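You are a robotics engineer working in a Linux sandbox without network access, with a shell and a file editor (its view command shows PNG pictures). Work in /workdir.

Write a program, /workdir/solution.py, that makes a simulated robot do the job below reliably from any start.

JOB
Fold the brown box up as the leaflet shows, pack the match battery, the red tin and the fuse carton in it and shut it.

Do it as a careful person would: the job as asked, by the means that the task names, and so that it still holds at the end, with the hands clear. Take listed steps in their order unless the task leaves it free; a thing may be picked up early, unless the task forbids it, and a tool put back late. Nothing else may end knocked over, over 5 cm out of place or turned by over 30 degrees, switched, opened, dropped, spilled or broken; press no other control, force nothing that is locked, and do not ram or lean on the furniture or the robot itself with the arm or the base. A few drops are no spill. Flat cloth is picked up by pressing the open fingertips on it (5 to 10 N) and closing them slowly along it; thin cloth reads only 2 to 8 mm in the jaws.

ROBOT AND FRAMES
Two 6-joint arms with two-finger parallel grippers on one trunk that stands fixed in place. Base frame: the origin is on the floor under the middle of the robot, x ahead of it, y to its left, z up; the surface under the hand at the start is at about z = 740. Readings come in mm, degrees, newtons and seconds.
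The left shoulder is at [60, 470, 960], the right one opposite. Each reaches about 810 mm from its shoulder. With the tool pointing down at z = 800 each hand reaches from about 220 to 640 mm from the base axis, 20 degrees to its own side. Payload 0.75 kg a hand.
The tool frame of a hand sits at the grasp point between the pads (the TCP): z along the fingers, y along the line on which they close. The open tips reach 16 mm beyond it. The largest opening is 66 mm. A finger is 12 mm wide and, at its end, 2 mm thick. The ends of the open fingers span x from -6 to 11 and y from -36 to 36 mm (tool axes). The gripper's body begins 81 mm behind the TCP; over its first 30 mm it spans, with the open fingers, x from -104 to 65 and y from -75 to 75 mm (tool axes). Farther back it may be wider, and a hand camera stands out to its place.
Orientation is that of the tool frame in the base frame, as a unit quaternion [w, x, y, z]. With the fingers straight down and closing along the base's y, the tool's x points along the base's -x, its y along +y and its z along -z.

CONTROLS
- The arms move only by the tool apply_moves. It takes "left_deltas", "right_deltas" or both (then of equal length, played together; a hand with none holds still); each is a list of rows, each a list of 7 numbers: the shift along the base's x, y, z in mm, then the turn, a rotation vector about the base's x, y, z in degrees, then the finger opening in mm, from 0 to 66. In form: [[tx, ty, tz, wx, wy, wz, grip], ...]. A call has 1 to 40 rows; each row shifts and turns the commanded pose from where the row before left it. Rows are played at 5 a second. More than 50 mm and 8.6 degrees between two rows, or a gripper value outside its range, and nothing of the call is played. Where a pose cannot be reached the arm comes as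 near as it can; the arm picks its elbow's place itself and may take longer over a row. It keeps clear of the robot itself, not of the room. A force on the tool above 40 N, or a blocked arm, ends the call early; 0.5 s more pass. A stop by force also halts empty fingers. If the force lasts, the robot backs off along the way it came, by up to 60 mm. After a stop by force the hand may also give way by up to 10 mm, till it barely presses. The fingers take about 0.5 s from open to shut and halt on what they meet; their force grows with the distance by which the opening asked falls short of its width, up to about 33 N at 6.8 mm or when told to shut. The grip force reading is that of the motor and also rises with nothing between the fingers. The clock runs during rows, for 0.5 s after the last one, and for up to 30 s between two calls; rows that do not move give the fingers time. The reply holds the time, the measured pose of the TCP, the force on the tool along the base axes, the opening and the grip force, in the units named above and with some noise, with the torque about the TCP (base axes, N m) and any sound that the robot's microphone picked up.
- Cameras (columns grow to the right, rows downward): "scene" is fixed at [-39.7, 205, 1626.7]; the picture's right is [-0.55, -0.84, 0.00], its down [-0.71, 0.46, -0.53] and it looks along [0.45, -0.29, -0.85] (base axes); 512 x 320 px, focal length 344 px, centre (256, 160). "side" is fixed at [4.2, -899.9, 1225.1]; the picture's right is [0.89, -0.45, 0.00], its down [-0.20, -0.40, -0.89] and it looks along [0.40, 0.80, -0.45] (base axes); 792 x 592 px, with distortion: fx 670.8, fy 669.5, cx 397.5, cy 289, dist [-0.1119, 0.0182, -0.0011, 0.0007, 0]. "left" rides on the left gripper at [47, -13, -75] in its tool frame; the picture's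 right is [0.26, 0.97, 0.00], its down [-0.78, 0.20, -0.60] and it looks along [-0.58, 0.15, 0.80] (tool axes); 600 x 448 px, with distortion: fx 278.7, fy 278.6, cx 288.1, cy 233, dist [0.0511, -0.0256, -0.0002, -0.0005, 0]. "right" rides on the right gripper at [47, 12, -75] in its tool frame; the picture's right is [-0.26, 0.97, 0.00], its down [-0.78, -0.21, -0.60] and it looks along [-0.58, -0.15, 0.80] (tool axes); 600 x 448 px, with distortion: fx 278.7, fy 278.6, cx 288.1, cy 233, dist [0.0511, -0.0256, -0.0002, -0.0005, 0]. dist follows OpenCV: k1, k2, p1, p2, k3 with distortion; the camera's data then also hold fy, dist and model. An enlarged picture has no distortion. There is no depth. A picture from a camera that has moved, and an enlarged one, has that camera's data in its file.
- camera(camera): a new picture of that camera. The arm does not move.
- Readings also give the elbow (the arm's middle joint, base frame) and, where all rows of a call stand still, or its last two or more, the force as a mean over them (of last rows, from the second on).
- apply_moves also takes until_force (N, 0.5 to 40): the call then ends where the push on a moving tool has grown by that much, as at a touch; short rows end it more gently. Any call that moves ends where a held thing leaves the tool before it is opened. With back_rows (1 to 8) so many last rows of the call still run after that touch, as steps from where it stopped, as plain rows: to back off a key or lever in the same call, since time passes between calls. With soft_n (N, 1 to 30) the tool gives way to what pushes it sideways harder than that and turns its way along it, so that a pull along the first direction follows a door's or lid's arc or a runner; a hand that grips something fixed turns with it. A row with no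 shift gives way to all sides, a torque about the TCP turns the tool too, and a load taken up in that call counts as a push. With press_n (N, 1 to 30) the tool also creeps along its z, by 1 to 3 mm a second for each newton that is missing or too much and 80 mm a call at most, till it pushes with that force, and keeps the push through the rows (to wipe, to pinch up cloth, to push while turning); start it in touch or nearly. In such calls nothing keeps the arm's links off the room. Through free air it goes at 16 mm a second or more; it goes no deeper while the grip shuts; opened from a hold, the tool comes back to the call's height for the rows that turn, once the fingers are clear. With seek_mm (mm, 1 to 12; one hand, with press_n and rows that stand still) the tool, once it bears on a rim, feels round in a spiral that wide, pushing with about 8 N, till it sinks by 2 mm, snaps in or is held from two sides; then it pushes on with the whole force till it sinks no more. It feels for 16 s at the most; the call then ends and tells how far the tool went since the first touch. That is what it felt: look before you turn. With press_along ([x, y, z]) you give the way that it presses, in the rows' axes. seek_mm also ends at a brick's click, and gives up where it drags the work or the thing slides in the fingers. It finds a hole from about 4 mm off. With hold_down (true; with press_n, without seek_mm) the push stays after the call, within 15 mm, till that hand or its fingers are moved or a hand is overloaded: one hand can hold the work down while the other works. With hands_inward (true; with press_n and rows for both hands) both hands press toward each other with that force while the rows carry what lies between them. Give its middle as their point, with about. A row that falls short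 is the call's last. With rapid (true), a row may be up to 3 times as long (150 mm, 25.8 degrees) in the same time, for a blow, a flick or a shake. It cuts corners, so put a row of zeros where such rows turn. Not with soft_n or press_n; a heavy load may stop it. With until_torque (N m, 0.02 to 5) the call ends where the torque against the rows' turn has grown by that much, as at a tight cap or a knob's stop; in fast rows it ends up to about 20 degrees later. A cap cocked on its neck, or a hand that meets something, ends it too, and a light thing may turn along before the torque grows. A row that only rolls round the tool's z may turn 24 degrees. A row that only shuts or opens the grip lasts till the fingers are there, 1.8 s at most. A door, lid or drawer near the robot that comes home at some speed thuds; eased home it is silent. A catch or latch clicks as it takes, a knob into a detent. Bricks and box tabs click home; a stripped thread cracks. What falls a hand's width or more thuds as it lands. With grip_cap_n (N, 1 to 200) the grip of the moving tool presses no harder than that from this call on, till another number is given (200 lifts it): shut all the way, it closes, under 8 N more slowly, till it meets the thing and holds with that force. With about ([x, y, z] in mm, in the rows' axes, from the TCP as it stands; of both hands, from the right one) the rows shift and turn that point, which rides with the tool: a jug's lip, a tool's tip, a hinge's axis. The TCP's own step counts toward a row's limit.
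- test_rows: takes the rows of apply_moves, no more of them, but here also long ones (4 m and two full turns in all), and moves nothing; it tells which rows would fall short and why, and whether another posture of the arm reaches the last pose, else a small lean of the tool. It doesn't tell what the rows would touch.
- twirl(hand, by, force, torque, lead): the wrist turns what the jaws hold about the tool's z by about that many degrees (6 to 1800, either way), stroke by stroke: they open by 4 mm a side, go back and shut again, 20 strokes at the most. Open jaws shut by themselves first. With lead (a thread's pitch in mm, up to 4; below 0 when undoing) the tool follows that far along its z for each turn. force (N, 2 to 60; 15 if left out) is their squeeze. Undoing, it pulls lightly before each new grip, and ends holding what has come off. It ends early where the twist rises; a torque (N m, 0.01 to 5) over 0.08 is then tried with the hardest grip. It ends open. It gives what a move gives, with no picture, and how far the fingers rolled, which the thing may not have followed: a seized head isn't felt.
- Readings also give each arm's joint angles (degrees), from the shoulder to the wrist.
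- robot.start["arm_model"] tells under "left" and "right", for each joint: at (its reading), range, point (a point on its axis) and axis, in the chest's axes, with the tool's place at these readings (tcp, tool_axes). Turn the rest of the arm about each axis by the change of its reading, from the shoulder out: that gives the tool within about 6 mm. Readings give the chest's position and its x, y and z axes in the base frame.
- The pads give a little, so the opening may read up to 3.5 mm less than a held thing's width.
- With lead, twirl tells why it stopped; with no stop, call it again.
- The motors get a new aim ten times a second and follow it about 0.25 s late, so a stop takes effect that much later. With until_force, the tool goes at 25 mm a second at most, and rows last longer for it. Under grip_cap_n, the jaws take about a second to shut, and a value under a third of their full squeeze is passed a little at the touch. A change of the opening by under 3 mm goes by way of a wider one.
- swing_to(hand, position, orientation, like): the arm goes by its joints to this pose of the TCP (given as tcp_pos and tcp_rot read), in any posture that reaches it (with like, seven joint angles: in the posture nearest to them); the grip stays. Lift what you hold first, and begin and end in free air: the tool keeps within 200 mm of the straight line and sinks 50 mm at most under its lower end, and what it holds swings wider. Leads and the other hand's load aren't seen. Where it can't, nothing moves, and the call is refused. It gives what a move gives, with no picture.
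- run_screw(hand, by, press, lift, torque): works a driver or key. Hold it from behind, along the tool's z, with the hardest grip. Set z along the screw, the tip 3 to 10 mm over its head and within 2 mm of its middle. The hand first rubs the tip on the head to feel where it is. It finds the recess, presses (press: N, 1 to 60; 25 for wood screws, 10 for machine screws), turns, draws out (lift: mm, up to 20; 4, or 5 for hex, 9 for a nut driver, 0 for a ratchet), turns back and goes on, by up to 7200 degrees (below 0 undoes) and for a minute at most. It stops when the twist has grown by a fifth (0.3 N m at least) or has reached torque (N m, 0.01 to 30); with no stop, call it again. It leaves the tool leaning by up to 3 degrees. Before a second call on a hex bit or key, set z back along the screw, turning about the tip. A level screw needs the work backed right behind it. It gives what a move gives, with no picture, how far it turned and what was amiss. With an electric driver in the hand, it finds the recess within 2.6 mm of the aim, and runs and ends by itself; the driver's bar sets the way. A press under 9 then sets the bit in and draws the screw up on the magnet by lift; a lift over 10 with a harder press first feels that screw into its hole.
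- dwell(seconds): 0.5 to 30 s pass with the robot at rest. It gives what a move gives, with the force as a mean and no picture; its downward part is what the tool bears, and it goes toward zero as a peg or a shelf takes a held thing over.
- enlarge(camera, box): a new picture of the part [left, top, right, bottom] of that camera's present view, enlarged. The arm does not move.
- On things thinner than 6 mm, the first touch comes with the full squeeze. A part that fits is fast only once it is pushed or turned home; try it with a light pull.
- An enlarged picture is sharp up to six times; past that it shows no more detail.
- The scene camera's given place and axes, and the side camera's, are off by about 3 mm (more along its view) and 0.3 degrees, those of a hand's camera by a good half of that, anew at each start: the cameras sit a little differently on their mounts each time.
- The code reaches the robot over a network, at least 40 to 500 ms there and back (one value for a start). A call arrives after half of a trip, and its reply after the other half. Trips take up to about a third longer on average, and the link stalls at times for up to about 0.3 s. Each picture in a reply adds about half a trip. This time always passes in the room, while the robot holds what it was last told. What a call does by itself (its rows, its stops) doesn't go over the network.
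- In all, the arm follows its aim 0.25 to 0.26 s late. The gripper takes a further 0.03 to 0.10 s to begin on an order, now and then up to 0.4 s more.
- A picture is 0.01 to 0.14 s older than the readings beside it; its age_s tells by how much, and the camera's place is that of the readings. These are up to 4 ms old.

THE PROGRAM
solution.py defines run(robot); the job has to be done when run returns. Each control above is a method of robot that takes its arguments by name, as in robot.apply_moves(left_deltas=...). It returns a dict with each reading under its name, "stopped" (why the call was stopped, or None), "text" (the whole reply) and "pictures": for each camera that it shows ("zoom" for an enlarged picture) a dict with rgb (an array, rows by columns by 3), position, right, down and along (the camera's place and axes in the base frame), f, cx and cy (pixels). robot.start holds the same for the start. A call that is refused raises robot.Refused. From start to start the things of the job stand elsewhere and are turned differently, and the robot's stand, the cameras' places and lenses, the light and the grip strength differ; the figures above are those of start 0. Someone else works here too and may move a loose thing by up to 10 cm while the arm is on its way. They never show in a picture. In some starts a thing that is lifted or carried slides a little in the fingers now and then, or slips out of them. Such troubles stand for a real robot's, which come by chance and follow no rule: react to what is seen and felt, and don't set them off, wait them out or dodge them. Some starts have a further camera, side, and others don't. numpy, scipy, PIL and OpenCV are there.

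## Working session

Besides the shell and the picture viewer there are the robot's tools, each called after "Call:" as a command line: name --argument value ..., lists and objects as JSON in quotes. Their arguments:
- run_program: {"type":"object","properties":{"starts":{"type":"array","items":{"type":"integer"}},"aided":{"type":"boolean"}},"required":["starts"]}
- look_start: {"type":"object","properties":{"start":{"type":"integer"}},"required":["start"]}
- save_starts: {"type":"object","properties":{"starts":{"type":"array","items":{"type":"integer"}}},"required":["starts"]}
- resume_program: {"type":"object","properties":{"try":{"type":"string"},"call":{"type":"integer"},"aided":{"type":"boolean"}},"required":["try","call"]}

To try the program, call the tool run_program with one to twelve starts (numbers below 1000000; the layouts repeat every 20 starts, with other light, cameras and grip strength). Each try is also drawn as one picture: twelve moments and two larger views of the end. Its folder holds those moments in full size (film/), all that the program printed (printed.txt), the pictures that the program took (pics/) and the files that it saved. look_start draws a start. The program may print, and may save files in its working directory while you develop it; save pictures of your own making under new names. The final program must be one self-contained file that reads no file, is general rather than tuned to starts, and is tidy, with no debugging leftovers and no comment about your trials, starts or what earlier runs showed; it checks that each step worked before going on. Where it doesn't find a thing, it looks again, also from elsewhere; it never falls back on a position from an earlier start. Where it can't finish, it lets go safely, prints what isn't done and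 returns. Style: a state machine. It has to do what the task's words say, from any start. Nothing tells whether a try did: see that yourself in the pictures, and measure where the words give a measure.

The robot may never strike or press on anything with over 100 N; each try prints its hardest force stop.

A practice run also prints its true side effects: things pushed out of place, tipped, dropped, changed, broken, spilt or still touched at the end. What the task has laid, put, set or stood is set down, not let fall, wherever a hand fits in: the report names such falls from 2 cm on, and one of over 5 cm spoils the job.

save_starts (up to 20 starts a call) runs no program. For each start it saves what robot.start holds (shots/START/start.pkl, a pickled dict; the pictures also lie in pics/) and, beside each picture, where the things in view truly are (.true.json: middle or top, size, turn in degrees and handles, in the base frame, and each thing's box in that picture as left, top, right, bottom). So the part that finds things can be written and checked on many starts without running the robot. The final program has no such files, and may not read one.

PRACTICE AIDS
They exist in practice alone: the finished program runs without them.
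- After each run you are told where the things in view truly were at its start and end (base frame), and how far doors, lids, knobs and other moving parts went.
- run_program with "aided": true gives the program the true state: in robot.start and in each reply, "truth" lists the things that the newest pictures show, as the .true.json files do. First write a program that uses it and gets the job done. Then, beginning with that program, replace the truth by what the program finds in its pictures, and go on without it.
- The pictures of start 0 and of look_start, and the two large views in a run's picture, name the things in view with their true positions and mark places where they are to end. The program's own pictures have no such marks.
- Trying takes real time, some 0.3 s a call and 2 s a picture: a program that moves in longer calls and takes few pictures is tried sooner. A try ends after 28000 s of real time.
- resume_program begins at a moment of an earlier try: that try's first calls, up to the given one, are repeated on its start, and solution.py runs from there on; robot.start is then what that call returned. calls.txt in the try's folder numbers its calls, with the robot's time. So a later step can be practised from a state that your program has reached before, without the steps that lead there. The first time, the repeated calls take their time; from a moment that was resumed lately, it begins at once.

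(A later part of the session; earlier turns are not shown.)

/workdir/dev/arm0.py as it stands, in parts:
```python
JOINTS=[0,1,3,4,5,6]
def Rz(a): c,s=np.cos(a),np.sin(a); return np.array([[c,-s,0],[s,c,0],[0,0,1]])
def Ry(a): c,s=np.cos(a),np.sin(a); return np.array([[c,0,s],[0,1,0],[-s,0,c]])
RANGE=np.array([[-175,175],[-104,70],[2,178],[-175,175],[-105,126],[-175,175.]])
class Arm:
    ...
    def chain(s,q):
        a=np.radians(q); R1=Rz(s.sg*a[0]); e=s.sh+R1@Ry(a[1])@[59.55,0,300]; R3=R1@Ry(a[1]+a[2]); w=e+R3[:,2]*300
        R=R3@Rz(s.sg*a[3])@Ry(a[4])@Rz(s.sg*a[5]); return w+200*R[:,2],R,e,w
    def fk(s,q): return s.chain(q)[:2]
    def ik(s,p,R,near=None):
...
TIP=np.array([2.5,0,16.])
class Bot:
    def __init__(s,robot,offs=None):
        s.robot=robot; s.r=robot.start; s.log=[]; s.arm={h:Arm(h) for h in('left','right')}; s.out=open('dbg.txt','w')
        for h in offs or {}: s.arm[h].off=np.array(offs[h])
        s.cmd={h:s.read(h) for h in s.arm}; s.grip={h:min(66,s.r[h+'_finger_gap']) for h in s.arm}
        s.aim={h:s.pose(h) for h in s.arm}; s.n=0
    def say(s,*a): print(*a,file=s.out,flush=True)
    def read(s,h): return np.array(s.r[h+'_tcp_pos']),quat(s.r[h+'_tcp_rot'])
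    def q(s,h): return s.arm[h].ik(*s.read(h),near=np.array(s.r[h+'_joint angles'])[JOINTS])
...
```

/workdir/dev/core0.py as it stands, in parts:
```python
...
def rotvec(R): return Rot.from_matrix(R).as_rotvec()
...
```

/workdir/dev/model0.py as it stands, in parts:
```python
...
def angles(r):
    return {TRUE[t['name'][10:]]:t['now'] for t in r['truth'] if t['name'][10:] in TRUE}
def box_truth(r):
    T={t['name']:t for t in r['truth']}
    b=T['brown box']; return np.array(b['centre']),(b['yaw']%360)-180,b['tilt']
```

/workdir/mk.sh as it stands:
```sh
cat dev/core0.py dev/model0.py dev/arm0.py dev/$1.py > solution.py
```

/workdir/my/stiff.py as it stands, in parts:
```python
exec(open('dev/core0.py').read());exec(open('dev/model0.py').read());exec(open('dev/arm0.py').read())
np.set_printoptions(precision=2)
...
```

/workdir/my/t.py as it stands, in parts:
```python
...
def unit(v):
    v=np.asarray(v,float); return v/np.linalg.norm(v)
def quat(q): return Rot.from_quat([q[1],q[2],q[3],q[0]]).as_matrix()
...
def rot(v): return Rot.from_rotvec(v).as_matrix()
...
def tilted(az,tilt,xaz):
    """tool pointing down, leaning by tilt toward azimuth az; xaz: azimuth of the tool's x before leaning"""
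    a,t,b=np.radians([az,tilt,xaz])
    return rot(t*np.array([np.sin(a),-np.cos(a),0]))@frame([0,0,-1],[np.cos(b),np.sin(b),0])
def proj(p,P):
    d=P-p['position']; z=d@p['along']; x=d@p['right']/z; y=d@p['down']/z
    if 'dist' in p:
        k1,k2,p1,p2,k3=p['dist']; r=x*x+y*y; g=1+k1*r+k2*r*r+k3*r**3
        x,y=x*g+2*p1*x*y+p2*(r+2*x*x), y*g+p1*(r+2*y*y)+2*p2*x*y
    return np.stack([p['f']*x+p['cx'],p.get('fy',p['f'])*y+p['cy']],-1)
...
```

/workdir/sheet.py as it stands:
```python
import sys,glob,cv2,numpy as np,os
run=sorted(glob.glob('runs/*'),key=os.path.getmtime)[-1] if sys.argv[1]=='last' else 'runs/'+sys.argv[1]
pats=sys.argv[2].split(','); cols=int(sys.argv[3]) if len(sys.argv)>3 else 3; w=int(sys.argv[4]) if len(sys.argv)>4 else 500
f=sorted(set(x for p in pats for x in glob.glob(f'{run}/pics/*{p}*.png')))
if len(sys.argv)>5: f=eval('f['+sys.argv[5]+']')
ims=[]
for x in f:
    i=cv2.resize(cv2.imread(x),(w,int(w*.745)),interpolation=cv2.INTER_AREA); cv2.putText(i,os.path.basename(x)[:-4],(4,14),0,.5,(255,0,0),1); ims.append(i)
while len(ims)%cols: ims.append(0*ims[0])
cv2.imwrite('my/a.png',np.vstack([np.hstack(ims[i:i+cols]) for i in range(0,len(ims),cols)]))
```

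```bash
cd /workdir; cat > my/stiff2.py <<'EOF'
exec(open('dev/core0.py').read());exec(open('dev/model0.py').read());exec(open('dev/arm0.py').read())
import glob,os
np.set_printoptions(precision=2)
L=pickle.load(open(sorted(glob.glob('runs/*/id.pkl'))[-1],'rb'));A=Arm('right')
def jac(A,q):
    p,R=A.fk(q); J=np.zeros((6,6))
    for j in range(6):
        d=q.copy();d[j]+=.01;p2,R2=A.fk(d);J[:,j]=np.r_[(p2-p)/1000,rotvec(R2@R.T)]/np.radians(.01)
    return J
for k in range(3):
  for j in range(6):
    l=[x for x in L if x[0]==f'{k}j{j}']
    print(k,j,np.array([(x[1]-x[2])[j] for x in l]))
E=np.array([x[1]-x[2] for x in L]);T=np.array([jac(A,x[2])[:3].T@x[3] for x in L]);T6=np.array([jac(A,x[2]).T@np.r_[x[3],x[4]] for x in L])
for j in range(6):
    for TT in(T,T6):
        k=np.polyfit(E[:,j],TT[:,j],1);print(j,k,'%.2f'%np.std(TT[:,j]-np.polyval(k,E[:,j])),end='   ')
    print()
for x in L[-60:]:
    if x[0]=='press': print('%.0f %.1f'%(A.fk(x[1])[0][2],A.fk(x[2])[0][2]),(A.fk(x[2])[0]-A.fk(x[1])[0])[:2].round(1),x[3],x[1]-x[2],x[5] or '') if L.index(x)%2 else 0
EOF
sed -i 's/L.index(x)%2/[id(y) for y in L].index(id(x))%2/' my/stiff2.py; python3 my/stiff2.py
```

```text
0 0 [ 0.13 -0.16  0.04 -0.12  0.02  0.06  0.16  0.53  0.35  0.36  0.31  0.24]
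0 1 [1.94 1.29 0.81 0.38 0.41 0.42 0.71 1.15 1.66 1.84 1.89 1.93]
0 2 [ 0.08 -0.57 -0.91 -0.83 -0.61 -0.87 -1.16 -0.64 -0.22  0.06 -0.07  0.03]
0 3 [-0.15 -0.74 -0.71 -0.71 -0.56 -1.04 -0.84 -0.77 -0.8  -0.72 -0.75 -0.27]
0 4 [-0.38 -0.89 -1.19 -0.73 -0.54 -0.94 -0.94 -0.69 -0.18 -0.37 -0.34 -0.07]
0 5 [0.88 0.39 0.13 0.18 0.36 0.28 0.28 0.92 0.73 0.89 0.93 1.  ]
1 0 [-0.82 -0.85 -0.55 -0.63 -0.51 -0.68 -0.3  -0.49 -0.32 -0.4  -0.47 -0.64]
1 1 [ 1.52  0.2  -0.29 -0.74 -0.99 -0.73 -1.87 -1.11 -0.49  0.18  0.5   0.6 ]
1 2 [-0.77 -0.37  0.17  1.07  0.57 -0.14  1.17  0.46  0.59  1.2  -0.53  0.55]
1 3 [1.65 1.15 1.34 0.84 1.02 1.06 0.83 1.44 1.36 1.52 1.34 1.53]
1 4 [-0.69 -1.22 -1.4  -1.1  -0.49 -0.56 -0.59  0.08 -0.45 -0.88 -0.67 -0.1 ]
1 5 [ 0.1  -0.52 -0.45 -0.52 -0.58 -0.51 -0.65 -0.55 -0.05 -0.21 -0.26 -0.37]
2 0 [0.55 0.26 0.5  0.38 0.14 0.44 0.28 0.43 0.54 0.38 0.41 0.33]
2 1 [ 1.42  0.83  0.34 -0.1   0.    0.06 -0.2   0.28  0.79  1.33  1.38  1.56]
2 2 [-0.01 -0.61 -0.61 -0.88 -0.83 -0.83 -0.98 -0.43  0.01  0.18  0.01 -0.37]
2 3 [-6.9  -6.02 -7.31 -7.94 -6.   -7.2  -7.94 -8.02 -7.37 -8.1  -7.22 -6.26]
2 4 [-0.17 -0.79 -0.45 -0.81 -0.75 -0.86 -0.99 -0.55 -0.36 -0.33 -0.46 -0.13]
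2 5 [7.35 7.57 8.21 8.03 7.39 8.63 7.33 7.78 7.14 7.79 8.75 7.18]
0 [-0.03 -0.02] 0.31   0 [-0.03 -0.03] 0.31   
1 [-1.17  0.76] 1.40   1 [-1.11  0.71] 1.31   
2 [-0.   -0.14] 1.53   2 [-0.01 -0.14] 1.45   
3 [-0.   -0.02] 0.09   3 [-0.   -0.01] 0.10   
4 [-0.15 -0.09] 1.15   4 [-0.18 -0.1 ] 1.11   
5 [0. 0.] 0.00   5 [-0.  0.] 0.03   
775 786.0 [ 0.4 -1.9] [1.6, -0.9, 3.2] [ 0.88  1.85 -0.32 -1.67 -0.96  2.37] 
767 777.5 [-0.4 -1.8] [0.4, -0.2, 2.9] [ 0.85  1.85 -0.47 -1.73 -0.91  2.42] 
761 771.4 [-0.  -1.9] [0.9, -0.1, 2.3] [ 0.88  1.8  -0.42 -1.77 -0.92  2.49] 
755 766.8 [ 0.2 -1.6] [1.8, 0.5, 2.5] [ 0.83  2.05 -0.49 -1.78 -0.98  2.46] 
749 760.1 [ 0.  -1.4] [1.4, 0.4, 2.4] [ 0.79  1.98 -0.58 -1.82 -0.82  2.37] 
743 756.2 [-0.5 -1.4] [-3.0, -0.8, 10.7] [ 0.78  2.38 -0.75 -1.85 -1.05  2.39] 
737 755.9 [-0.3 -1.6] [-8.8, -3.0, 28.7] [ 0.81  3.31 -0.88 -1.84 -1.74  2.41] 
741 756.0 [-0.4 -1.6] [-9.1, -2.1, 21.7] [ 0.81  2.7  -0.85 -1.84 -1.16  2.41] 
749 756.3 [-0.6 -1.4] [-0.5, 0.5, 0.9] [ 0.79  1.41 -0.63 -1.87 -0.32  2.41] 
757 758.4 [-4.4 -1.8] [4.4, 0.9, -5.9] [ 0.85  0.52 -0.65 -2.01 -0.43  2.57] 
765 766.2 [-5.  -1.7] [4.0, -0.1, -5.5] [ 0.82  0.57 -0.79 -1.96 -0.34  2.48] 
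773 773.1 [-5.6 -1.7] [2.1, -0.3, -4.6] [ 0.76  0.38 -0.73 -1.77 -0.45  2.25] 
781 780.1 [-7.  -1.7] [-1.1, -0.4, -4.8] [ 0.81  0.32 -0.9  -1.94 -0.44  2.29] 
789 787.4 [-6.2 -1.8] [-1.1, -0.7, -5.1] [ 0.85  0.08 -0.63 -1.91 -0.58  2.38] 
775 784.3 [ 1.5 -1.4] [1.8, 1.5, 2.4] [ 0.39  1.54 -1.22 -0.57  0.5   0.68] 
767 775.9 [ 0.8 -2. ] [3.1, 2.4, 2.2] [ 0.41  1.94 -2.11 -0.6   1.15  0.72] 
761 767.3 [-0.2 -2.6] [-1.1, -1.0, 1.8] [ 0.4   1.64 -2.03 -0.62  0.96  0.73] 
755 763.0 [ 0.4 -2. ] [1.6, 0.9, 1.7] [ 0.41  1.9  -2.22 -0.68  1.2   0.76] 
749 756.4 [-0.3 -2.4] [-1.3, -1.0, 5.7] [ 0.36  2.01 -2.57 -0.58  1.38  0.69] 
743 756.3 [-0.1 -2.4] [0.2, -0.2, 13.3] [ 0.38  2.6  -2.57 -0.58  0.79  0.7 ] 
737 756.2 [ 0.  -2.3] [-13.6, -10.9, 19.5] [ 0.37  3.21 -2.61 -0.58  0.22  0.7 ] 
741 756.2 [ 0.  -2.3] [-12.2, -9.2, 17.0] [ 0.37  2.77 -2.53 -0.58  0.58  0.7 ] 
749 756.3 [-0.2 -2.4] [-4.5, -3.5, 8.1] [ 0.37  1.97 -2.53 -0.58  1.37  0.7 ] 
757 756.4 [-1.1 -3.2] [3.8, 2.3, 2.1] [ 0.36  1.03 -2.21 -0.5   1.52  0.65] 
765 756.8 [-4.1 -5.3] [-0.4, -0.7, -2.4] [ 0.38  0.24 -2.17 -0.57  1.18  0.69] 
773 758.0 [-6.3 -6.9] [2.4, 1.4, -4.5] [ 0.4  -0.3  -2.46 -0.63  1.34  0.73] 
781 765.6 [-6.7 -7.2] [1.3, 1.0, -3.9] [ 0.39 -0.29 -2.55 -0.6   1.27  0.7 ] 
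789 773.3 [-6.3 -6.7] [0.7, -0.4, -5.1] [ 0.37 -0.41 -2.34 -0.6   1.19  0.79] 
```

```bash
cd /workdir; cat > my/stiff3.py <<'EOF'
exec(open('my/stiff2.py').read().split('for k in range(3)')[0])
idx=[i for i,x in enumerate(L) if x[0] in('rand','to') and i>0]
rows=[];ys=[]
def tau(q):
    p,R,e,w=A.chain(q); ms=[(.8,(A.sh+e)/2,1),(.75,(e+w)/2,2),(.9,p-R[:,2]*125-R[:,0]*10,5)]
    a=np.radians(q);R1=Rz(a[0]);R3=R1@Ry(a[1]+a[2]);ax=[[0,0,1],R1[:,1],R1[:,1],R3[:,2],(R3@Rz(a[3]))[:,1],R[:,2]];pt=[A.sh,A.sh,e,w,w,w]
    return np.array([sum(m*9.81*np.dot(np.cross((c-pt[j])/1000,[0,0,-1]),ax[j]) for m,c,k in ms if j<=k) for j in range(6)])
for i in idx:
    x=L[i]; p,R=A.fk(x[1]); p0,R0=A.fk(L[i-1][1])
    qb=A.ik(p+unit(p0-p)*8,rot(rotvec(R0@R.T)*8/np.linalg.norm(p0-p))@R,x[1]); d=x[1]-qb
    J=jac(A,x[2]); Ji=np.linalg.inv(J)*np.r_[[.001]*3,[np.pi/180]*3]*180/np.pi
    RR=np.eye(6);RR[3:,3:]=R
    M=np.hstack([Ji@RR,np.diag(np.tanh(d/.15)),np.diag(tau(x[2]))[:,1:5],np.eye(6)])
    rows.append(M);ys.append(x[1]-x[2])
Mx=np.vstack(rows);y=np.concatenate(ys)
for name,cols in(('cart+b',range(12)),('cart+b+g',range(16)),('b+g+const',range(6,22)),('all',range(22))):
    cols=list(cols);s=np.linalg.lstsq(np.vstack([Mx[:,cols],.02*np.eye(len(cols))]),np.r_[y,np.zeros(len(cols))],rcond=None)[0];r=(y-Mx[:,cols]@s).reshape(-1,6);print(name,s,'rms',r.std(0))
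    if name=='cart+b+g': print(r[::5])
EOF
python3 my/stiff3.py
```

```text
cart+b [-1.12 -0.03 -8.91  1.17  0.46  0.11  0.11  0.49  0.54  0.22  0.19  0.12] rms [0.19 0.41 0.35 0.3  0.34 0.38]
cart+b+g [ -0.21   0.83 -12.35   1.24   0.67   0.12   0.13   0.67   0.42   0.18   0.25   0.23  -0.19  -0.03  -0.86  -0.68] rms [0.17 0.33 0.31 0.22 0.26 0.33]
[[-0.02  0.35  0.01  0.06 -0.23 -0.22]
 [-0.05  0.08 -0.15 -0.04 -0.15 -0.2 ]
 [-0.07  0.01 -0.21  0.35 -0.16 -0.44]
 [-0.38 -0.78  0.51  0.01 -0.35 -0.4 ]
 [ 0.11  0.18 -0.02 -0.27 -0.24  0.3 ]
 [-0.06 -0.32 -0.25 -0.02 -0.02 -0.14]
 [ 0.01 -0.39 -0.55  0.02  0.5   0.02]
 [-0.1   0.09  0.21 -0.18 -0.47  0.35]
 [ 0.03  0.1  -0.34 -0.18  0.22  0.15]
 [-0.2   0.22 -0.42  0.07  0.22 -0.14]
 [-0.04  0.36 -0.12 -0.08  0.23  0.18]
 [ 0.02 -0.05 -0.35  0.06  0.29 -0.  ]]
b+g+const [ 0.1   0.6   0.42  0.28  0.33 -0.45 -0.28 -0.25  0.95  0.12  0.4   2.45  0.52 -1.09 -0.91  1.32] rms [0.42 0.46 0.58 1.45 0.78 1.49]
all [ -0.47   1.42 -12.5    1.22   0.69  -0.42   0.13   0.66   0.42   0.18   0.25   0.24  -0.16   0.06  -0.82  -0.75  -0.12  -0.23  -0.27  -0.04   0.01   0.47] rms [0.17 0.33 0.31 0.22 0.25 0.33]
```

```bash
cd /workdir; python3 - <<'EOF'
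s=open('dev/arm0.py').read()
s=s[:s.index('class Bot:')]+'''SLACK=np.array([.13,.65,.42,.2,.25,.23])
class Bot:
    def __init__(s,robot,offs=None):
        s.robot=robot; s.r=robot.start; s.log=[]; s.arm={h:Arm(h) for h in('left','right')}; s.out=open('dbg.txt','w')
        for h in offs or {}: s.arm[h].off=np.array(offs[h])
        s.qc={h:s.q(h) for h in s.arm}; s.dir={h:np.zeros(6) for h in s.arm}; s.grip={h:min(66,s.r[h+'_finger_gap']) for h in s.arm}
        s.aim={h:s.pose(h) for h in s.arm}; s.n=0
    def say(s,*a): print(*a,file=s.out,flush=True)
    def read(s,h): return np.array(s.r[h+'_tcp_pos']),quat(s.r[h+'_tcp_rot'])
    def q(s,h):
        q0=np.array(s.r[h+'_joint angles'])[JOINTS]; return q0
    def pose(s,h):
        A=s.arm[h]; q=s.q(h); p0,R0=A.fk(q); p1,R1=A.fk(q+A.off); p,R=s.read(h); return p+p1-p0,R1@R0.T@R
    def at(s,h,pt): p,R=s.pose(h); return p+R@pt
    def force(s,h): return np.array(s.r[h+'_force'])
    def rows(s,h,way,pt,step,dstep,free,comp):
        A=s.arm[h]; p0,R0=s.pose(h) if free else s.aim[h]; q=A.ik(p0,R0,s.q(h)+A.off)
        if q is None: q=s.q(h)+A.off
        p0=p0+R0@pt; rows=[]; lead=s.qc[h]-(q-A.off); cp,cR=A.fk(s.qc[h]); run=np.zeros(6)
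        for w in way:
            p,R=np.asarray(w[0],float),(s.aim[h][1] if w[1] is None else w[1])
            if len(w)>2 and w[2] is not None: s.grip[h]=w[2]
            v=rotvec(R@R0.T); n=int(max(1,np.ceil(np.linalg.norm(p-p0)/step),np.ceil(np.degrees(np.linalg.norm(v))/dstep)))
            for i in range(1,n+1):
                Ri=rot(v*i/n)@R0; pi=p0+(p-p0)*i/n-Ri@pt; qn=A.ik(pi,Ri,q)
                assert qn is not None,('reach',h,pi)
                d=qn-q; q=qn; run=np.where(run*d<0,d,run+d)
                if comp: lead=np.clip(lead+d*8,-np.maximum(SLACK,-lead),np.maximum(SLACK,lead))
                if np.any(q-A.off<RANGE[:,0]) or np.any(q-A.off>RANGE[:,1]): s.say('RANGE',h,q)
                s.qc[h]=q-A.off+lead
                np_,nR=A.fk(s.qc[h]); rows.append([*map(float,np_-cp),*map(float,np.degrees(rotvec(nR@cR.T))),float(s.grip[h])]); cp,cR=np_,nR
            p0,R0=p,R; s.aim[h]=(p0-R0@pt,R0)
        s.dir[h]=np.where(abs(run)>3*SLACK,np.sign(run),0); return rows
    def path(s,h,way,pt=TIP,step=30,dstep=6,free=True,comp=True,**kw):
        rows=s.rows(h,way,np.asarray(pt,float),step,dstep,free,comp)
        for i in range(0,len(rows),40):
            s.call(**{h+'_deltas':rows[i:i+40]},**kw)
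            if s.r['stopped']: break
        A=s.arm[h]; q=A.ik(*s.read(h),s.q(h)); q=s.q(h) if q is None else q
        if s.r['stopped'] or 'press_n' in kw: s.qc[h]=q; s.aim[h]=s.pose(h)
        elif free: s.qc[h]=np.where(s.dir[h]!=0,q+SLACK*s.dir[h],np.clip(s.qc[h],q-SLACK,q+SLACK))
        return s.r
    def call(s,**kw):
        s.r=s.robot.apply_moves(**kw); s.n+=1
        extra=[l for l in s.r['text'].split('\\n') if not l.startswith(('left_','right_','chest','clock','left joints','right joints'))]
        if extra: s.say('   >>',' | '.join(extra))
    def raw(s,h,d,n=1,w=(0,0,0),grip=None,**kw):
        if grip is not None: s.grip[h]=grip
        s.call(**{h+'_deltas':[[*map(float,np.array(d)/n),*map(float,np.array(w)/n),float(s.grip[h])]]*n},**kw); s.qc[h]=s.q(h); s.aim[h]=s.pose(h)
    def go(s,h,p,R=None,grip=None,**kw): return s.path(h,[(p,R,grip)],**kw)
    def fine(s,h,p,R=None,grip=None,pt=TIP,tol=1.2,**kw):
        for i in range(4):
            s.go(h,p,R,grip,pt=pt,**kw); e=s.at(h,pt)-p
            if np.linalg.norm(e)<tol: break
        s.say('     fine',i+1,e)
    def shot(s,cam):
        r=s.robot.camera(camera=cam); s.n+=1; s.log.append(dict(cam=cam,reading={k:v for k,v in s.r.items() if k not in('pictures','text')},reply=r)); return r
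    def zoom(s,P,cam='side',w=110):
        x,y=proj(PICS[cam],np.asarray(P,float)); s.n+=1
        return s.robot.enlarge(camera=cam,box=[int(x-w),int(y-w*.75),int(x+w),int(y+w*.75)])
    def save(s): pickle.dump(dict(start=s.robot.start,log=s.log),open('log.pkl','wb'))
'''
open('dev/arm0.py','w').write(s)
EOF
cat > dev/e2.py <<'EOF'
PICS=pickle.load(open('/workdir/shots/15/start.pkl','rb'))['pictures']
OFFS=dict(right=[-0.1,0.26,0.07,0.8,-0.28,-4.22],left=[-0.98,-0.03,-0.54,1.35,2.42,2.3])
def run(robot):
    b=Bot(robot,OFFS); c,yaw,_=box_truth(robot.start); c[2]=740; Rb=Rz(np.radians(yaw))
    W=lambda u,v,w:c+Rb@[u,v,w]; B=lambda P:Rb.T@(P-c)
    def rep(tag,h='right',pt=TIP):
        a=angles(b.r); t=box_truth(b.r); b.say(b.n,tag,'tip',B(b.at(h,pt)),'F',Rb.T@b.force(h),'FL',b.force('left'),{k:v for k,v in a.items() if abs(v)>.5},*t)
    R=Rb@tilted(180,10,90); F=np.array([2.5,33*np.sign(R[:,1]@Rb[:,0]),16])
    b.go('right',W(160,-55,120),R,66,pt=F)
    b.go('left',W(-40,55,100),tilted(-60,25,120),0); b.fine('left',W(-40,55,12)); rep('L above','left')
    b.raw('left',[0,0,0],12,press_n=22,press_along=[0,0,-1],hold_down=True); rep('L hold','left')
    b.fine('right',W(163,-55,8),pt=F); rep('R above',pt=F)
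    b.raw('right',[0,0,0],8,press_n=2,press_along=[0,0,-1]); rep('R touch',pt=F)
    IN=list(-Rb[:,0])
    b.raw('right',[0,0,0],15,press_n=10,press_along=IN); rep('push',pt=F)
    b.zoom(W(130,-55,20))
    for i in range(10):
        b.raw('right',[0,0,5],4,press_n=10,press_along=IN); rep('lift',pt=F)
        if i in(2,5): b.zoom(W(130,-55,20))
        if B(b.at('right',F))[0]<110: break
    b.go('right',W(170,-55,50),pt=F); rep('back',pt=F)
    for i in range(2): b.r=robot.dwell(seconds=5); rep('dwell',pt=F)
    b.zoom(W(130,-55,20)); b.save()
EOF
sh mk.sh e2
```

```text
(no output)
```

Call:
run_program --starts '[15]' --aided true

```text
start 15: the program ran to its end; ended at 45 s after 24 calls; force stops 0; side effects: spares box is still touched; picture: runs/007_start15/film.png
truly, at the start (base frame, mm): brown box middle [316.0, -6.0, 741.0], turned 174.0 degrees; match battery middle [346.0, 224.0, 749.0], turned -81.0 degrees; brown box inside top [316.0, -8.0, 743.0], turned 174.0 degrees; red tin middle [516.0, 372.0, 751.0], turned 127.0 degrees; fuse carton middle [517.0, 255.0, 750.0], turned 170.0 degrees; brown box right side middle [189.0, 7.0, 741.0], turned to 0.0 degrees (shut 90.0, open 0.0); brown box front wall middle [327.0, 106.0, 741.0], turned to -0.0 degrees (shut 90.0, open 0.0); brown box back wall middle [304.0, -118.0, 741.0], turned to -0.0 degrees (shut 90.0, open 0.0); brown box wall top middle [330.0, 134.0, 741.0], turned to -0.0 degrees (shut 90.0, open 0.0); brown box right front ear middle [201.0, 119.0, 741.0], turned to -0.0 degrees (shut 90.0, open 0.0); brown box right back ear middle [178.0, -104.0, 741.0], turned to 0.0 degrees (shut 90.0, open 0.0); brown box left side middle [442.0, -19.0, 741.0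], turned to 0.0 degrees (shut 90.0, open 0.0); brown box inner wall middle [333.0, 163.0, 741.0], turned to -0.0 degrees (shut 90.0, open 0.0); brown box left front ear middle [453.0, 93.0, 741.0], turned to -0.0 degrees (shut 90.0, open 0.0); brown box left back ear middle [431.0, -130.0, 741.0], turned to 0.0 degrees (shut 90.0, open 0.0); brown box lid middle [294.0, -224.0, 741.0], turned to 0.0 degrees (shut 90.0, open 0.0)
truly, at the end (base frame, mm): brown box middle [309.0, -27.0, 741.0], turned 167.0 degrees; match battery middle [346.0, 224.0, 749.0], turned -81.0 degrees; brown box inside top [309.0, -28.0, 743.0], turned 167.0 degrees; red tin middle [516.0, 372.0, 751.0], turned 127.0 degrees; fuse carton middle [517.0, 255.0, 750.0], turned 170.0 degrees; brown box front wall middle [334.0, 83.0, 742.0], turned to 0.0 degrees (shut 90.0, open 0.0); brown box left side middle [433.0, -55.0, 741.0], turned to 0.0 degrees (shut 90.0, open 0.0); brown box wall top middle [340.0, 111.0, 742.0], turned to -0.0 degrees (shut 90.0, open 0.0); brown box right front ear middle [210.0, 111.0, 742.0], turned to 0.0 degrees (shut 90.0, open 0.0); brown box right side middle [185.0, 1.0, 742.0], turned to 0.1 degrees (shut 90.0, open 0.0); brown box inner wall middle [347.0, 139.0, 742.0], turned to -0.0 degrees (shut 90.0, open 0.0); brown box left back ear middle [409.0, -164.0, 742.0], turned to 0.2 degrees (shut 90.0, open 0.0); brown box left front ear middle [458.0, 55.0, 742.0], turned to 0.0 degrees (shut 90.0, open 0.0); brown box back wall middle [285.0, -136.0, 741.0], turned to 0.0 degrees (shut 90.0, open 0.0); brown box right back ear middle [161.0, -108.0, 742.0], turned to 0.0 degrees (shut 90.0, open 0.0); brown box left lid wing middle [374.0, -270.0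, 742.0], turned to 0.0 degrees (shut 90.0, open 0.0)
truly, parts that move: brown box right side turns from 90 (shut) to 0 (open) degrees: 0 at the start, 0 to 0.1 on the way, 0.1 at the end; brown box front wall turns from 90 (shut) to 0 (open) degrees: -0 at the start, -0 to -0 on the way, 0 at the end; brown box back wall turns from 90 (shut) to 0 (open) degrees: -0 at the start, -0 to -0 on the way, 0 at the end; brown box wall top turns from 90 (shut) to 0 (open) degrees: -0 at the start, -0 to -0 on the way, -0 at the end; brown box right front ear turns from 90 (shut) to 0 (open) degrees: -0 at the start, -0 to -0 on the way, 0 at the end; brown box right back ear turns from 90 (shut) to 0 (open) degrees: 0 at the start, 0 to 0 on the way, 0 at the end; brown box left side turns from 90 (shut) to 0 (open) degrees: 0 at the start, 0 to 12.1 on the way, 0 at the end; brown box inner wall turns from 90 (shut) to 0 (open) degrees: -0 at the start, -0 to -0 on the way, -0 at the end
```

```bash
cd /workdir; cat $(ls -dt runs/*|head -1)/dbg.txt; python3 sheet.py last zoom 4 400
```

```text
     fine 1 [-0.4  0.6 -0.8]
3 L above tip [-40.5  55.5  11.2] F [-2.3  4.2  3.2] FL [-1.9  4.4  3.2] {} [316.  -6. 741.] -6.0 0
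4 L hold tip [-33.4  45.5   6. ] F [-7.8 10.1 24.8] FL [-6.7 10.9 24.8] {} [321. -16. 741.] -6.0 0
     fine 4 [-0.5  0.6 -0.4]
8 R above tip [162.4 -54.4   7.6] F [-7.4 -7.9  1.5] FL [-5.9 10.4 25.7] {} [321. -16. 741.] -6.0 0
9 R touch tip [163.4 -53.8  -1.8] F [-1.1 -2.   6.1] FL [-4.9  9.2 23.7] {} [321. -17. 741.] -6.0 0
10 push tip [154.5 -62.9  -1.8] F [14.8 10.1  2.8] FL [-5.9  8.8 23.8] {} [319. -19. 741.] -7.0 0
12 lift tip [152.  -66.8  -1.8] F [14.8  8.1 -0.5] FL [-5.6  8.4 23.8] {} [318. -20. 741.] -8.0 0
13 lift tip [148.8 -71.9  -1.8] F [15.4  7.7 -1. ] FL [-5.7  9.5 23.6] {} [315. -22. 741.] -9.0 0
14 lift tip [145.2 -77.3  -1.4] F [15.9  6.7 -5.3] FL [-5.6  6.8 23.8] {} [313. -24. 741.] -11.0 0
16 lift tip [142.9 -80.6   2. ] F [17.2  6.7 -4.5] FL [-5.8  6.6 25.2] {'side+': 3.9} [311. -25. 741.] -11.0 0
17 lift tip [141.3 -82.6   6. ] F [18.   5.7 -6.1] FL [-6.2  6.5 26.4] {'side+': 8.6} [311. -25. 741.] -12.0 0
18 lift tip [139.2 -84.8   9.1] F [17.   5.  -5.6] FL [-6.5  6.6 24.2] {'side+': 12.0} [309. -26. 741.] -12.0 0
20 lift tip [100.1 -56.5  16.2] F [ 6.2 10.  -3.8] FL [-5.8  7.6 25.7] {} [309. -26. 741.] -13.0 0
21 back tip [171.2 -55.5  57. ] F [-7.8 -9.8 -0.2] FL [-5.5  6.5 24.5] {} [309. -26. 741.] -13.0 0
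21 dwell tip [171.9 -54.8  57.3] F [-7.4 -8.8  0.9] FL [-5.3  5.7 25.5] {} [309. -27. 741.] -13.0 0
21 dwell tip [172.  -54.7  57.2] F [-5.4 -5.9  1.1] FL [-5.   5.8 24.2] {} [309. -27. 741.] -13.0 0
```

View /workdir/my/a.png

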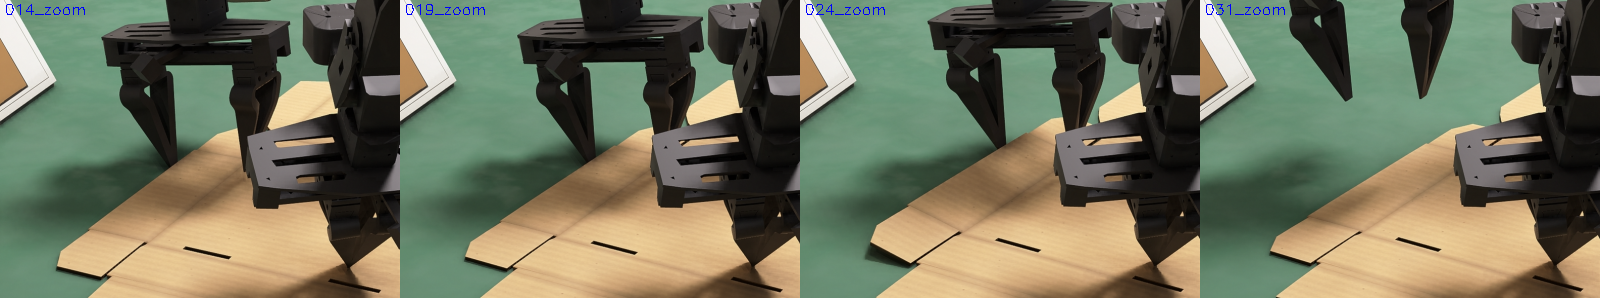

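```bash
cd /workdir; cat > dev/exp.py <<'EOF'
ALLOFFS={15:dict(right=[-0.1,0.26,0.07,0.8,-0.28,-4.22],left=[-0.98,-0.03,-0.54,1.35,2.42,2.3]),18:dict(right=[2.33,-0.4,1.36,-3.08,-4.39,1.56],left=[0.64,0.54,-0.61,-2.61,0.58,-1.19])}
class X(Bot):
    def __init__(s,robot,start):
        global PICS
        PICS=pickle.load(open(f'/workdir/shots/{start}/start.pkl','rb'))['pictures']
        Bot.__init__(s,robot,ALLOFFS[start]); s.sync()
    def sync(s):
        s.c,yaw,_=box_truth(s.r); s.c[2]=740; s.Rb=Rz(np.radians(yaw))
    def W(s,u,v,w): return s.c+s.Rb@[u,v,w]
    def B(s,P): return s.Rb.T@(P-s.c)
    def D(s,*d): return [float(x) for x in s.Rb@np.array(d,float)]
    def rep(s,tag,h='right',pt=TIP):
        a=angles(s.r); t=box_truth(s.r); s.say(s.n,tag,s.B(s.at(h,pt)),'F',s.Rb.T@s.force(h),'gap',s.r[h+'_finger_gap'],s.r[h+'_gripper_force'],' '.join(f'{k}:{v}' for k,v in a.items() if abs(v)>.5),'|',*t)
    def finger(s,R,d,gap=66): return np.array([2.5,gap/2*np.sign(R[:,1]@s.D(*d)),16])
EOF
cat > mk.sh <<'EOF'
cat dev/core0.py dev/model0.py dev/arm0.py dev/exp.py dev/$1.py > solution.py
EOF
cat > dev/e4.py <<'EOF'
def run(robot):
    b=X(robot,15); W=b.W; DN=[0,0,-1]
    # wedge at the lid flap
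    b.go('left',W(-10,-20,120),b.Rb@tilted(-70,25,110),66); b.fine('left',W(-10,-20,10))
    b.raw('left',[0,0,0],10,press_n=20,press_along=DN,hold_down=True); b.rep('L hold','left'); b.sync()
    for tilt in(55,25):
        R=b.Rb@tilted(90,tilt,0); F=b.finger(R,(0,-1,0))
        b.go('right',W(0,-360,100),R,66,pt=F); b.fine('right',W(0,-358,8),pt=F)
        b.raw('right',[0,0,0],8,press_n=4,press_along=DN); b.rep('R touch',pt=F)
        for i in range(4):
            b.raw('right',b.D(0,8,0),5,press_n=4,press_along=DN); b.rep('wedge',pt=F)
        b.zoom(W(0,-320,20),w=60)
        for i in range(3):
            b.raw('right',b.D(0,2,7),3); b.rep('up',pt=F)
        b.zoom(W(0,-320,20),w=60)
        b.go('right',W(0,-380,40),pt=F); b.rep('off',pt=F); b.go('right',W(0,-380,100),pt=F); b.sync()
    b.go('left',W(-10,-20,100)); b.go('left',[300,250,950],tilted(0,0,180)); b.sync()
    # pinch-up of the far wall
    R=b.Rb@tilted(180,2,90); FI=b.finger(R,(-1,0,0)); FO=b.finger(R,(1,0,0))
    b.go('right',W(93,-40,100),R,pt=FI); b.fine('right',W(93,-40,8),pt=FI)
    b.raw('right',[0,0,0],12,press_n=22,press_along=DN); b.rep('press',pt=FI); b.rep('outer',pt=FO)
    b.raw('right',[0,0,0],8,grip=0,grip_cap_n=12,press_n=22,press_along=DN); b.rep('close',pt=FI)
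    b.zoom(W(130,-40,20),w=80)
    for i in range(6):
        g=b.r['right_finger_gap']; FI=b.finger(R,(-1,0,0),g); ab=b.pose('right')[1]@FI
        b.raw('right',[0,0,0],4,w=b.D(0,-5,0),about=[float(x) for x in ab],press_n=22,press_along=DN); b.rep('roll',pt=FI)
        if i==2: b.zoom(W(130,-40,20),w=80)
    b.zoom(W(130,-40,20),w=80)
    b.raw('right',[0,0,0],5,grip=66); b.rep('open')
    b.raw('right',[0,0,70],4); b.rep('up')
EOF
sh mk.sh e4
```

```text
(no output)
```

Call:
run_program --starts '[15]' --aided true

```text
start 15: the program crashed; ended at 7 s after 7 calls; force stops 0; side effects: none; picture: runs/008_start15/film.png
truly, at the start (base frame, mm): brown box middle [316.0, -6.0, 741.0], turned 174.0 degrees; match battery middle [346.0, 224.0, 749.0], turned -81.0 degrees; brown box inside top [316.0, -8.0, 743.0], turned 174.0 degrees; red tin middle [516.0, 372.0, 751.0], turned 127.0 degrees; fuse carton middle [517.0, 255.0, 750.0], turned 170.0 degrees; brown box right side middle [189.0, 7.0, 741.0], turned to 0.0 degrees (shut 90.0, open 0.0); brown box front wall middle [327.0, 106.0, 741.0], turned to -0.0 degrees (shut 90.0, open 0.0); brown box back wall middle [304.0, -118.0, 741.0], turned to -0.0 degrees (shut 90.0, open 0.0); brown box wall top middle [330.0, 134.0, 741.0], turned to -0.0 degrees (shut 90.0, open 0.0); brown box right front ear middle [201.0, 119.0, 741.0], turned to -0.0 degrees (shut 90.0, open 0.0); brown box right back ear middle [178.0, -104.0, 741.0], turned to 0.0 degrees (shut 90.0, open 0.0); brown box left side middle [442.0, -19.0, 741.0], turned to 0.0 degrees (shut 90.0, open 0.0); brown box inner wall middle [333.0, 163.0, 741.0], turned to -0.0 degrees (shut 90.0, open 0.0); brown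 box left front ear middle [453.0, 93.0, 741.0], turned to -0.0 degrees (shut 90.0, open 0.0); brown box left back ear middle [431.0, -130.0, 741.0], turned to 0.0 degrees (shut 90.0, open 0.0); brown box lid middle [294.0, -224.0, 741.0], turned to 0.0 degrees (shut 90.0, open 0.0)
truly, at the end (base frame, mm): brown box middle [316.0, -6.0, 741.0], turned 174.0 degrees; match battery middle [346.0, 224.0, 749.0], turned -81.0 degrees; brown box inside top [316.0, -8.0, 743.0], turned 174.0 degrees; red tin middle [516.0, 372.0, 751.0], turned 127.0 degrees; fuse carton middle [517.0, 255.0, 750.0], turned 170.0 degrees; brown box front wall middle [327.0, 106.0, 741.0], turned to -0.0 degrees (shut 90.0, open 0.0); brown box wall top middle [330.0, 134.0, 741.0], turned to -0.0 degrees (shut 90.0, open 0.0); brown box inner wall middle [333.0, 163.0, 741.0], turned to -0.0 degrees (shut 90.0, open 0.0); brown box left front ear middle [453.0, 93.0, 741.0], turned to -0.0 degrees (shut 90.0, open 0.0); brown box back wall middle [304.0, -118.0, 741.0], turned to -0.0 degrees (shut 90.0, open 0.0); brown box right front ear middle [201.0, 119.0, 741.0], turned to -0.0 degrees (shut 90.0, open 0.0); brown box right side middle [189.0, 7.0, 741.0], turned to 0.0 degrees (shut 90.0, open 0.0); brown box left side middle [442.0, -19.0, 741.0], turned to 0.0 degrees (shut 90.0, open 0.0); brown box right back ear middle [178.0, -104.0, 741.0], turned to 0.0 degrees (shut 90.0, open 0.0); brown box left back ear middle [431.0, -130.0, 741.0], turned to 0.0 degrees (shut 90.0, open 0.0); brown box lid middle [294.0, -224.0, 741.0], turned to 0.0 degrees (shut 90.0, open 0.0)
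truly, parts that move: brown box right side turns from 90 (shut) to 0 (open) degrees: 0 at the start, 0 to 0 on the way, 0 at the end; brown box front wall turns from 90 (shut) to 0 (open) degrees: -0 at the start, -0 to -0 on the way, -0 at the end; brown box back wall turns from 90 (shut) to 0 (open) degrees: -0 at the start, -0 to -0 on the way, -0 at the end; brown box wall top turns from 90 (shut) to 0 (open) degrees: -0 at the start, -0 to -0 on the way, -0 at the end; brown box right front ear turns from 90 (shut) to 0 (open) degrees: -0 at the start, -0 to -0 on the way, -0 at the end; brown box right back ear turns from 90 (shut) to 0 (open) degrees: 0 at the start, 0 to 0 on the way, 0 at the end; brown box left side turns from 90 (shut) to 0 (open) degrees: 0 at the start, 0 to 0 on the way, 0 at the end; brown box inner wall turns from 90 (shut) to 0 (open) degrees: -0 at the start, -0 to -0 on the way, -0 at the end
Traceback (most recent call last):
  File "solution.py", line 170, in run
    b.go('right',W(0,-360,100),R,66,pt=F); b.fine('right',W(0,-358,8),pt=F)
    ~~~~^^^^^^^^^^^^^^^^^^^^^^^^^^^^^^^^^
  File "solution.py", line 137, in go
    def go(s,h,p,R=None,grip=None,**kw): return s.path(h,[(p,R,grip)],**kw)
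                                                ~~~~~~^^^^^^^^^^^^^^^^^^^^^
  File "solution.py", line 124, in path
    s.call(**{h+'_deltas':rows[i:i+40]},**kw)
    ~~~~~~^^^^^^^^^^^^^^^^^^^^^^^^^^^^^^^^^^^
  File "solution.py", line 131, in call
    s.r=s.robot.apply_moves(**kw); s.n+=1
        ~~~~~~~~~~~~~~~~~~~^^^^^^
Refused: row 1 steps farther than a row can; nothing moved
```

```bash
cd /workdir; cat $(ls -dt runs/*|head -1)/dbg.txt; python3 sheet.py last zoom 4 400
```

```text
   >> left hand out of reach, approached as far as the arm can: row 10 (row 10: the arm would meet the other arm; short by 5.0 mm and 1.0 degrees)
   >> left hand out of reach, approached as far as the arm can: row 1 (row 1: the arm would meet the other arm; short by 30.0 mm and 4.0 degrees)
   >> left hand out of reach, approached as far as the arm can: row 1 (row 1: the arm would meet the other arm; short by 32.0 mm and 4.0 degrees)
   >> left hand out of reach, approached as far as the arm can: row 1 (row 1: the arm would meet the other arm; short by 31.0 mm and 4.0 degrees)
   >> left hand out of reach, approached as far as the arm can: row 1 (row 1: the arm would meet the other arm; short by 31.0 mm and 4.0 degrees)
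     fine 4 [ 32.3 124.1 155.1]
   >> left hand out of reach, approached as far as the arm can: row 1 (row 1: the arm would meet the robot's body; short by 0.0 mm and 0.0 degrees)
6 L hold [  9.5 106.4 165.1] F [-1.1 22.8  7.1] gap 66.1 0.1  | [316.  -6. 741.] -6.0 0Traceback (most recent call last):
  File "/workdir/sheet.py", line 10, in <module>
    cv2.imwrite('my/a.png',np.vstack([np.hstack(ims[i:i+cols]) for i in range(0,len(ims),cols)]))
                           ~~~~~~~~~^^^^^^^^^^^^^^^^^^^^^^^^^^^^^^^^^^^^^^^^^^^^^^^^^^^^^^^^^^^^
    return _nx.concatenate(arrs, 0, dtype=dtype, casting=casting)
           ~~~~~~~~~~~~~~~^^^^^^^^^^^^^^^^^^^^^^^^^^^^^^^^^^^^^^^
ValueError: need at least one array to concatenate
```

View /workdir/my/a.png

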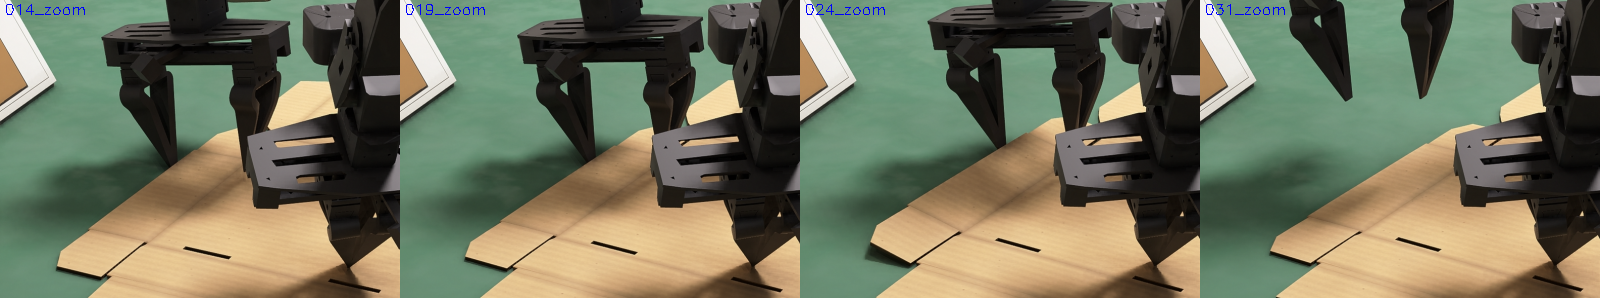

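```bash
cd /workdir; python3 - <<'EOF'
s=open('dev/arm0.py').read()
s=s.replace("rows.append([*map(float,np_-cp),*map(float,np.degrees(rotvec(nR@cR.T))),float(s.grip[h])]); cp,cR=np_,nR","dp=np_-cp; dw=np.degrees(rotvec(nR@cR.T)); k=int(max(1,np.ceil(np.linalg.norm(dp)/49),np.ceil(np.linalg.norm(dw)/8.5))); rows+=[[*map(float,dp/k),*map(float,dw/k),float(s.grip[h])]]*k; cp,cR=np_,nR")
open('dev/arm0.py','w').write(s)
s=open('dev/e4.py').read()
s=s.replace("    # wedge at the lid flap\n","    b.go('right',[350,-330,950])\n").replace("tilted(90,tilt,0)","tilted(90,tilt,180)")
open('dev/e4.py','w').write(s)
EOF
sh mk.sh e4; sed -i 's/^import sys,glob,cv2,numpy as np,os/import sys,glob,cv2,numpy as np,os\ncv2.imwrite("my\/a.png",np.zeros((8,8,3),"u1"))/' sheet.py
```

```text
(no output)
```

Call:
run_program --starts '[15]' --aided true

```text
start 15: the program ran to its end; ended at 89 s after 59 calls; force stops 0; side effects: none; picture: runs/009_start15/film.png
truly, at the start (base frame, mm): brown box middle [316.0, -6.0, 741.0], turned 174.0 degrees; match battery middle [346.0, 224.0, 749.0], turned -81.0 degrees; brown box inside top [316.0, -8.0, 743.0], turned 174.0 degrees; red tin middle [516.0, 372.0, 751.0], turned 127.0 degrees; fuse carton middle [517.0, 255.0, 750.0], turned 170.0 degrees; brown box right side middle [189.0, 7.0, 741.0], turned to 0.0 degrees (shut 90.0, open 0.0); brown box front wall middle [327.0, 106.0, 741.0], turned to -0.0 degrees (shut 90.0, open 0.0); brown box back wall middle [304.0, -118.0, 741.0], turned to -0.0 degrees (shut 90.0, open 0.0); brown box wall top middle [330.0, 134.0, 741.0], turned to -0.0 degrees (shut 90.0, open 0.0); brown box right front ear middle [201.0, 119.0, 741.0], turned to -0.0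 degrees (shut 90.0, open 0.0); brown box right back ear middle [178.0, -104.0, 741.0], turned to 0.0 degrees (shut 90.0, open 0.0); brown box left side middle [442.0, -19.0, 741.0], turned to 0.0 degrees (shut 90.0, open 0.0); brown box inner wall middle [333.0, 163.0, 741.0], turned to -0.0 degrees (shut 90.0, open 0.0); brown box left front ear middle [453.0, 93.0, 741.0], turned to -0.0 degrees (shut 90.0, open 0.0); brown box left back ear middle [431.0, -130.0, 741.0], turned to 0.0 degrees (shut 90.0, open 0.0); brown box lid middle [294.0, -224.0, 741.0], turned to 0.0 degrees (shut 90.0, open 0.0)
truly, at the end (base frame, mm): brown box middle [330.0, -10.0, 741.0], turned 176.0 degrees; match battery middle [347.0, 225.0, 749.0], turned -83.0 degrees; brown box inside top [330.0, -12.0, 743.0], turned 176.0 degrees; red tin middle [516.0, 372.0, 751.0], turned 127.0 degrees; fuse carton middle [517.0, 255.0, 750.0], turned 170.0 degrees; brown box left side middle [457.0, -20.0, 742.0], turned to 0.4 degrees (shut 90.0, open 0.0); brown box left back ear middle [449.0, -131.0, 742.0], turned to 0.5 degrees (shut 90.0, open 0.0); brown box back wall middle [322.0, -122.0, 741.0], turned to 0.0 degrees (shut 90.0, open 0.0); brown box left front ear middle [465.0, 92.0, 742.0], turned to 0.5 degrees (shut 90.0, open 0.0); brown box left lid wing middle [430.0, -241.0, 742.0], turned to 0.1 degrees (shut 90.0, open 0.0); brown box front wall middle [339.0, 102.0, 742.0], turned to 0.1 degrees (shut 90.0, open 0.0); brown box lid middle [314.0, -229.0, 741.0], turned to -0.0 degrees (shut 90.0, open 0.0); brown box wall top middle [341.0, 131.0, 742.0], turned to -0.0 degrees (shut 90.0, open 0.0); brown box inner wall middle [343.0, 159.0, 742.0], turned to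 -0.1 degrees (shut 90.0, open 0.0); brown box right side middle [204.0, -1.0, 742.0], turned to 0.2 degrees (shut 90.0, open 0.0); brown box right back ear middle [195.0, -112.0, 742.0], turned to 0.2 degrees (shut 90.0, open 0.0)
truly, parts that move: brown box right side turns from 90 (shut) to 0 (open) degrees: 0 at the start, 0 to 0.2 on the way, 0.2 at the end; brown box front wall turns from 90 (shut) to 0 (open) degrees: -0 at the start, -0 to 0.9 on the way, 0.1 at the end; brown box back wall turns from 90 (shut) to 0 (open) degrees: -0 at the start, -0 to 0.4 on the way, 0 at the end; brown box wall top turns from 90 (shut) to 0 (open) degrees: -0 at the start, -0 to -0 on the way, -0 at the end; brown box right front ear turns from 90 (shut) to 0 (open) degrees: -0 at the start, -0 to -0 on the way, 0 at the end; brown box right back ear turns from 90 (shut) to 0 (open) degrees: 0 at the start, 0 to 0.2 on the way, 0.2 at the end; brown box left side turns from 90 (shut) to 0 (open) degrees: 0 at the start, 0 to 0.4 on the way, 0.4 at the end; brown box inner wall turns from 90 (shut) to 0 (open) degrees: -0 at the start, -0.1 to -0 on the way, -0.1 at the end
```

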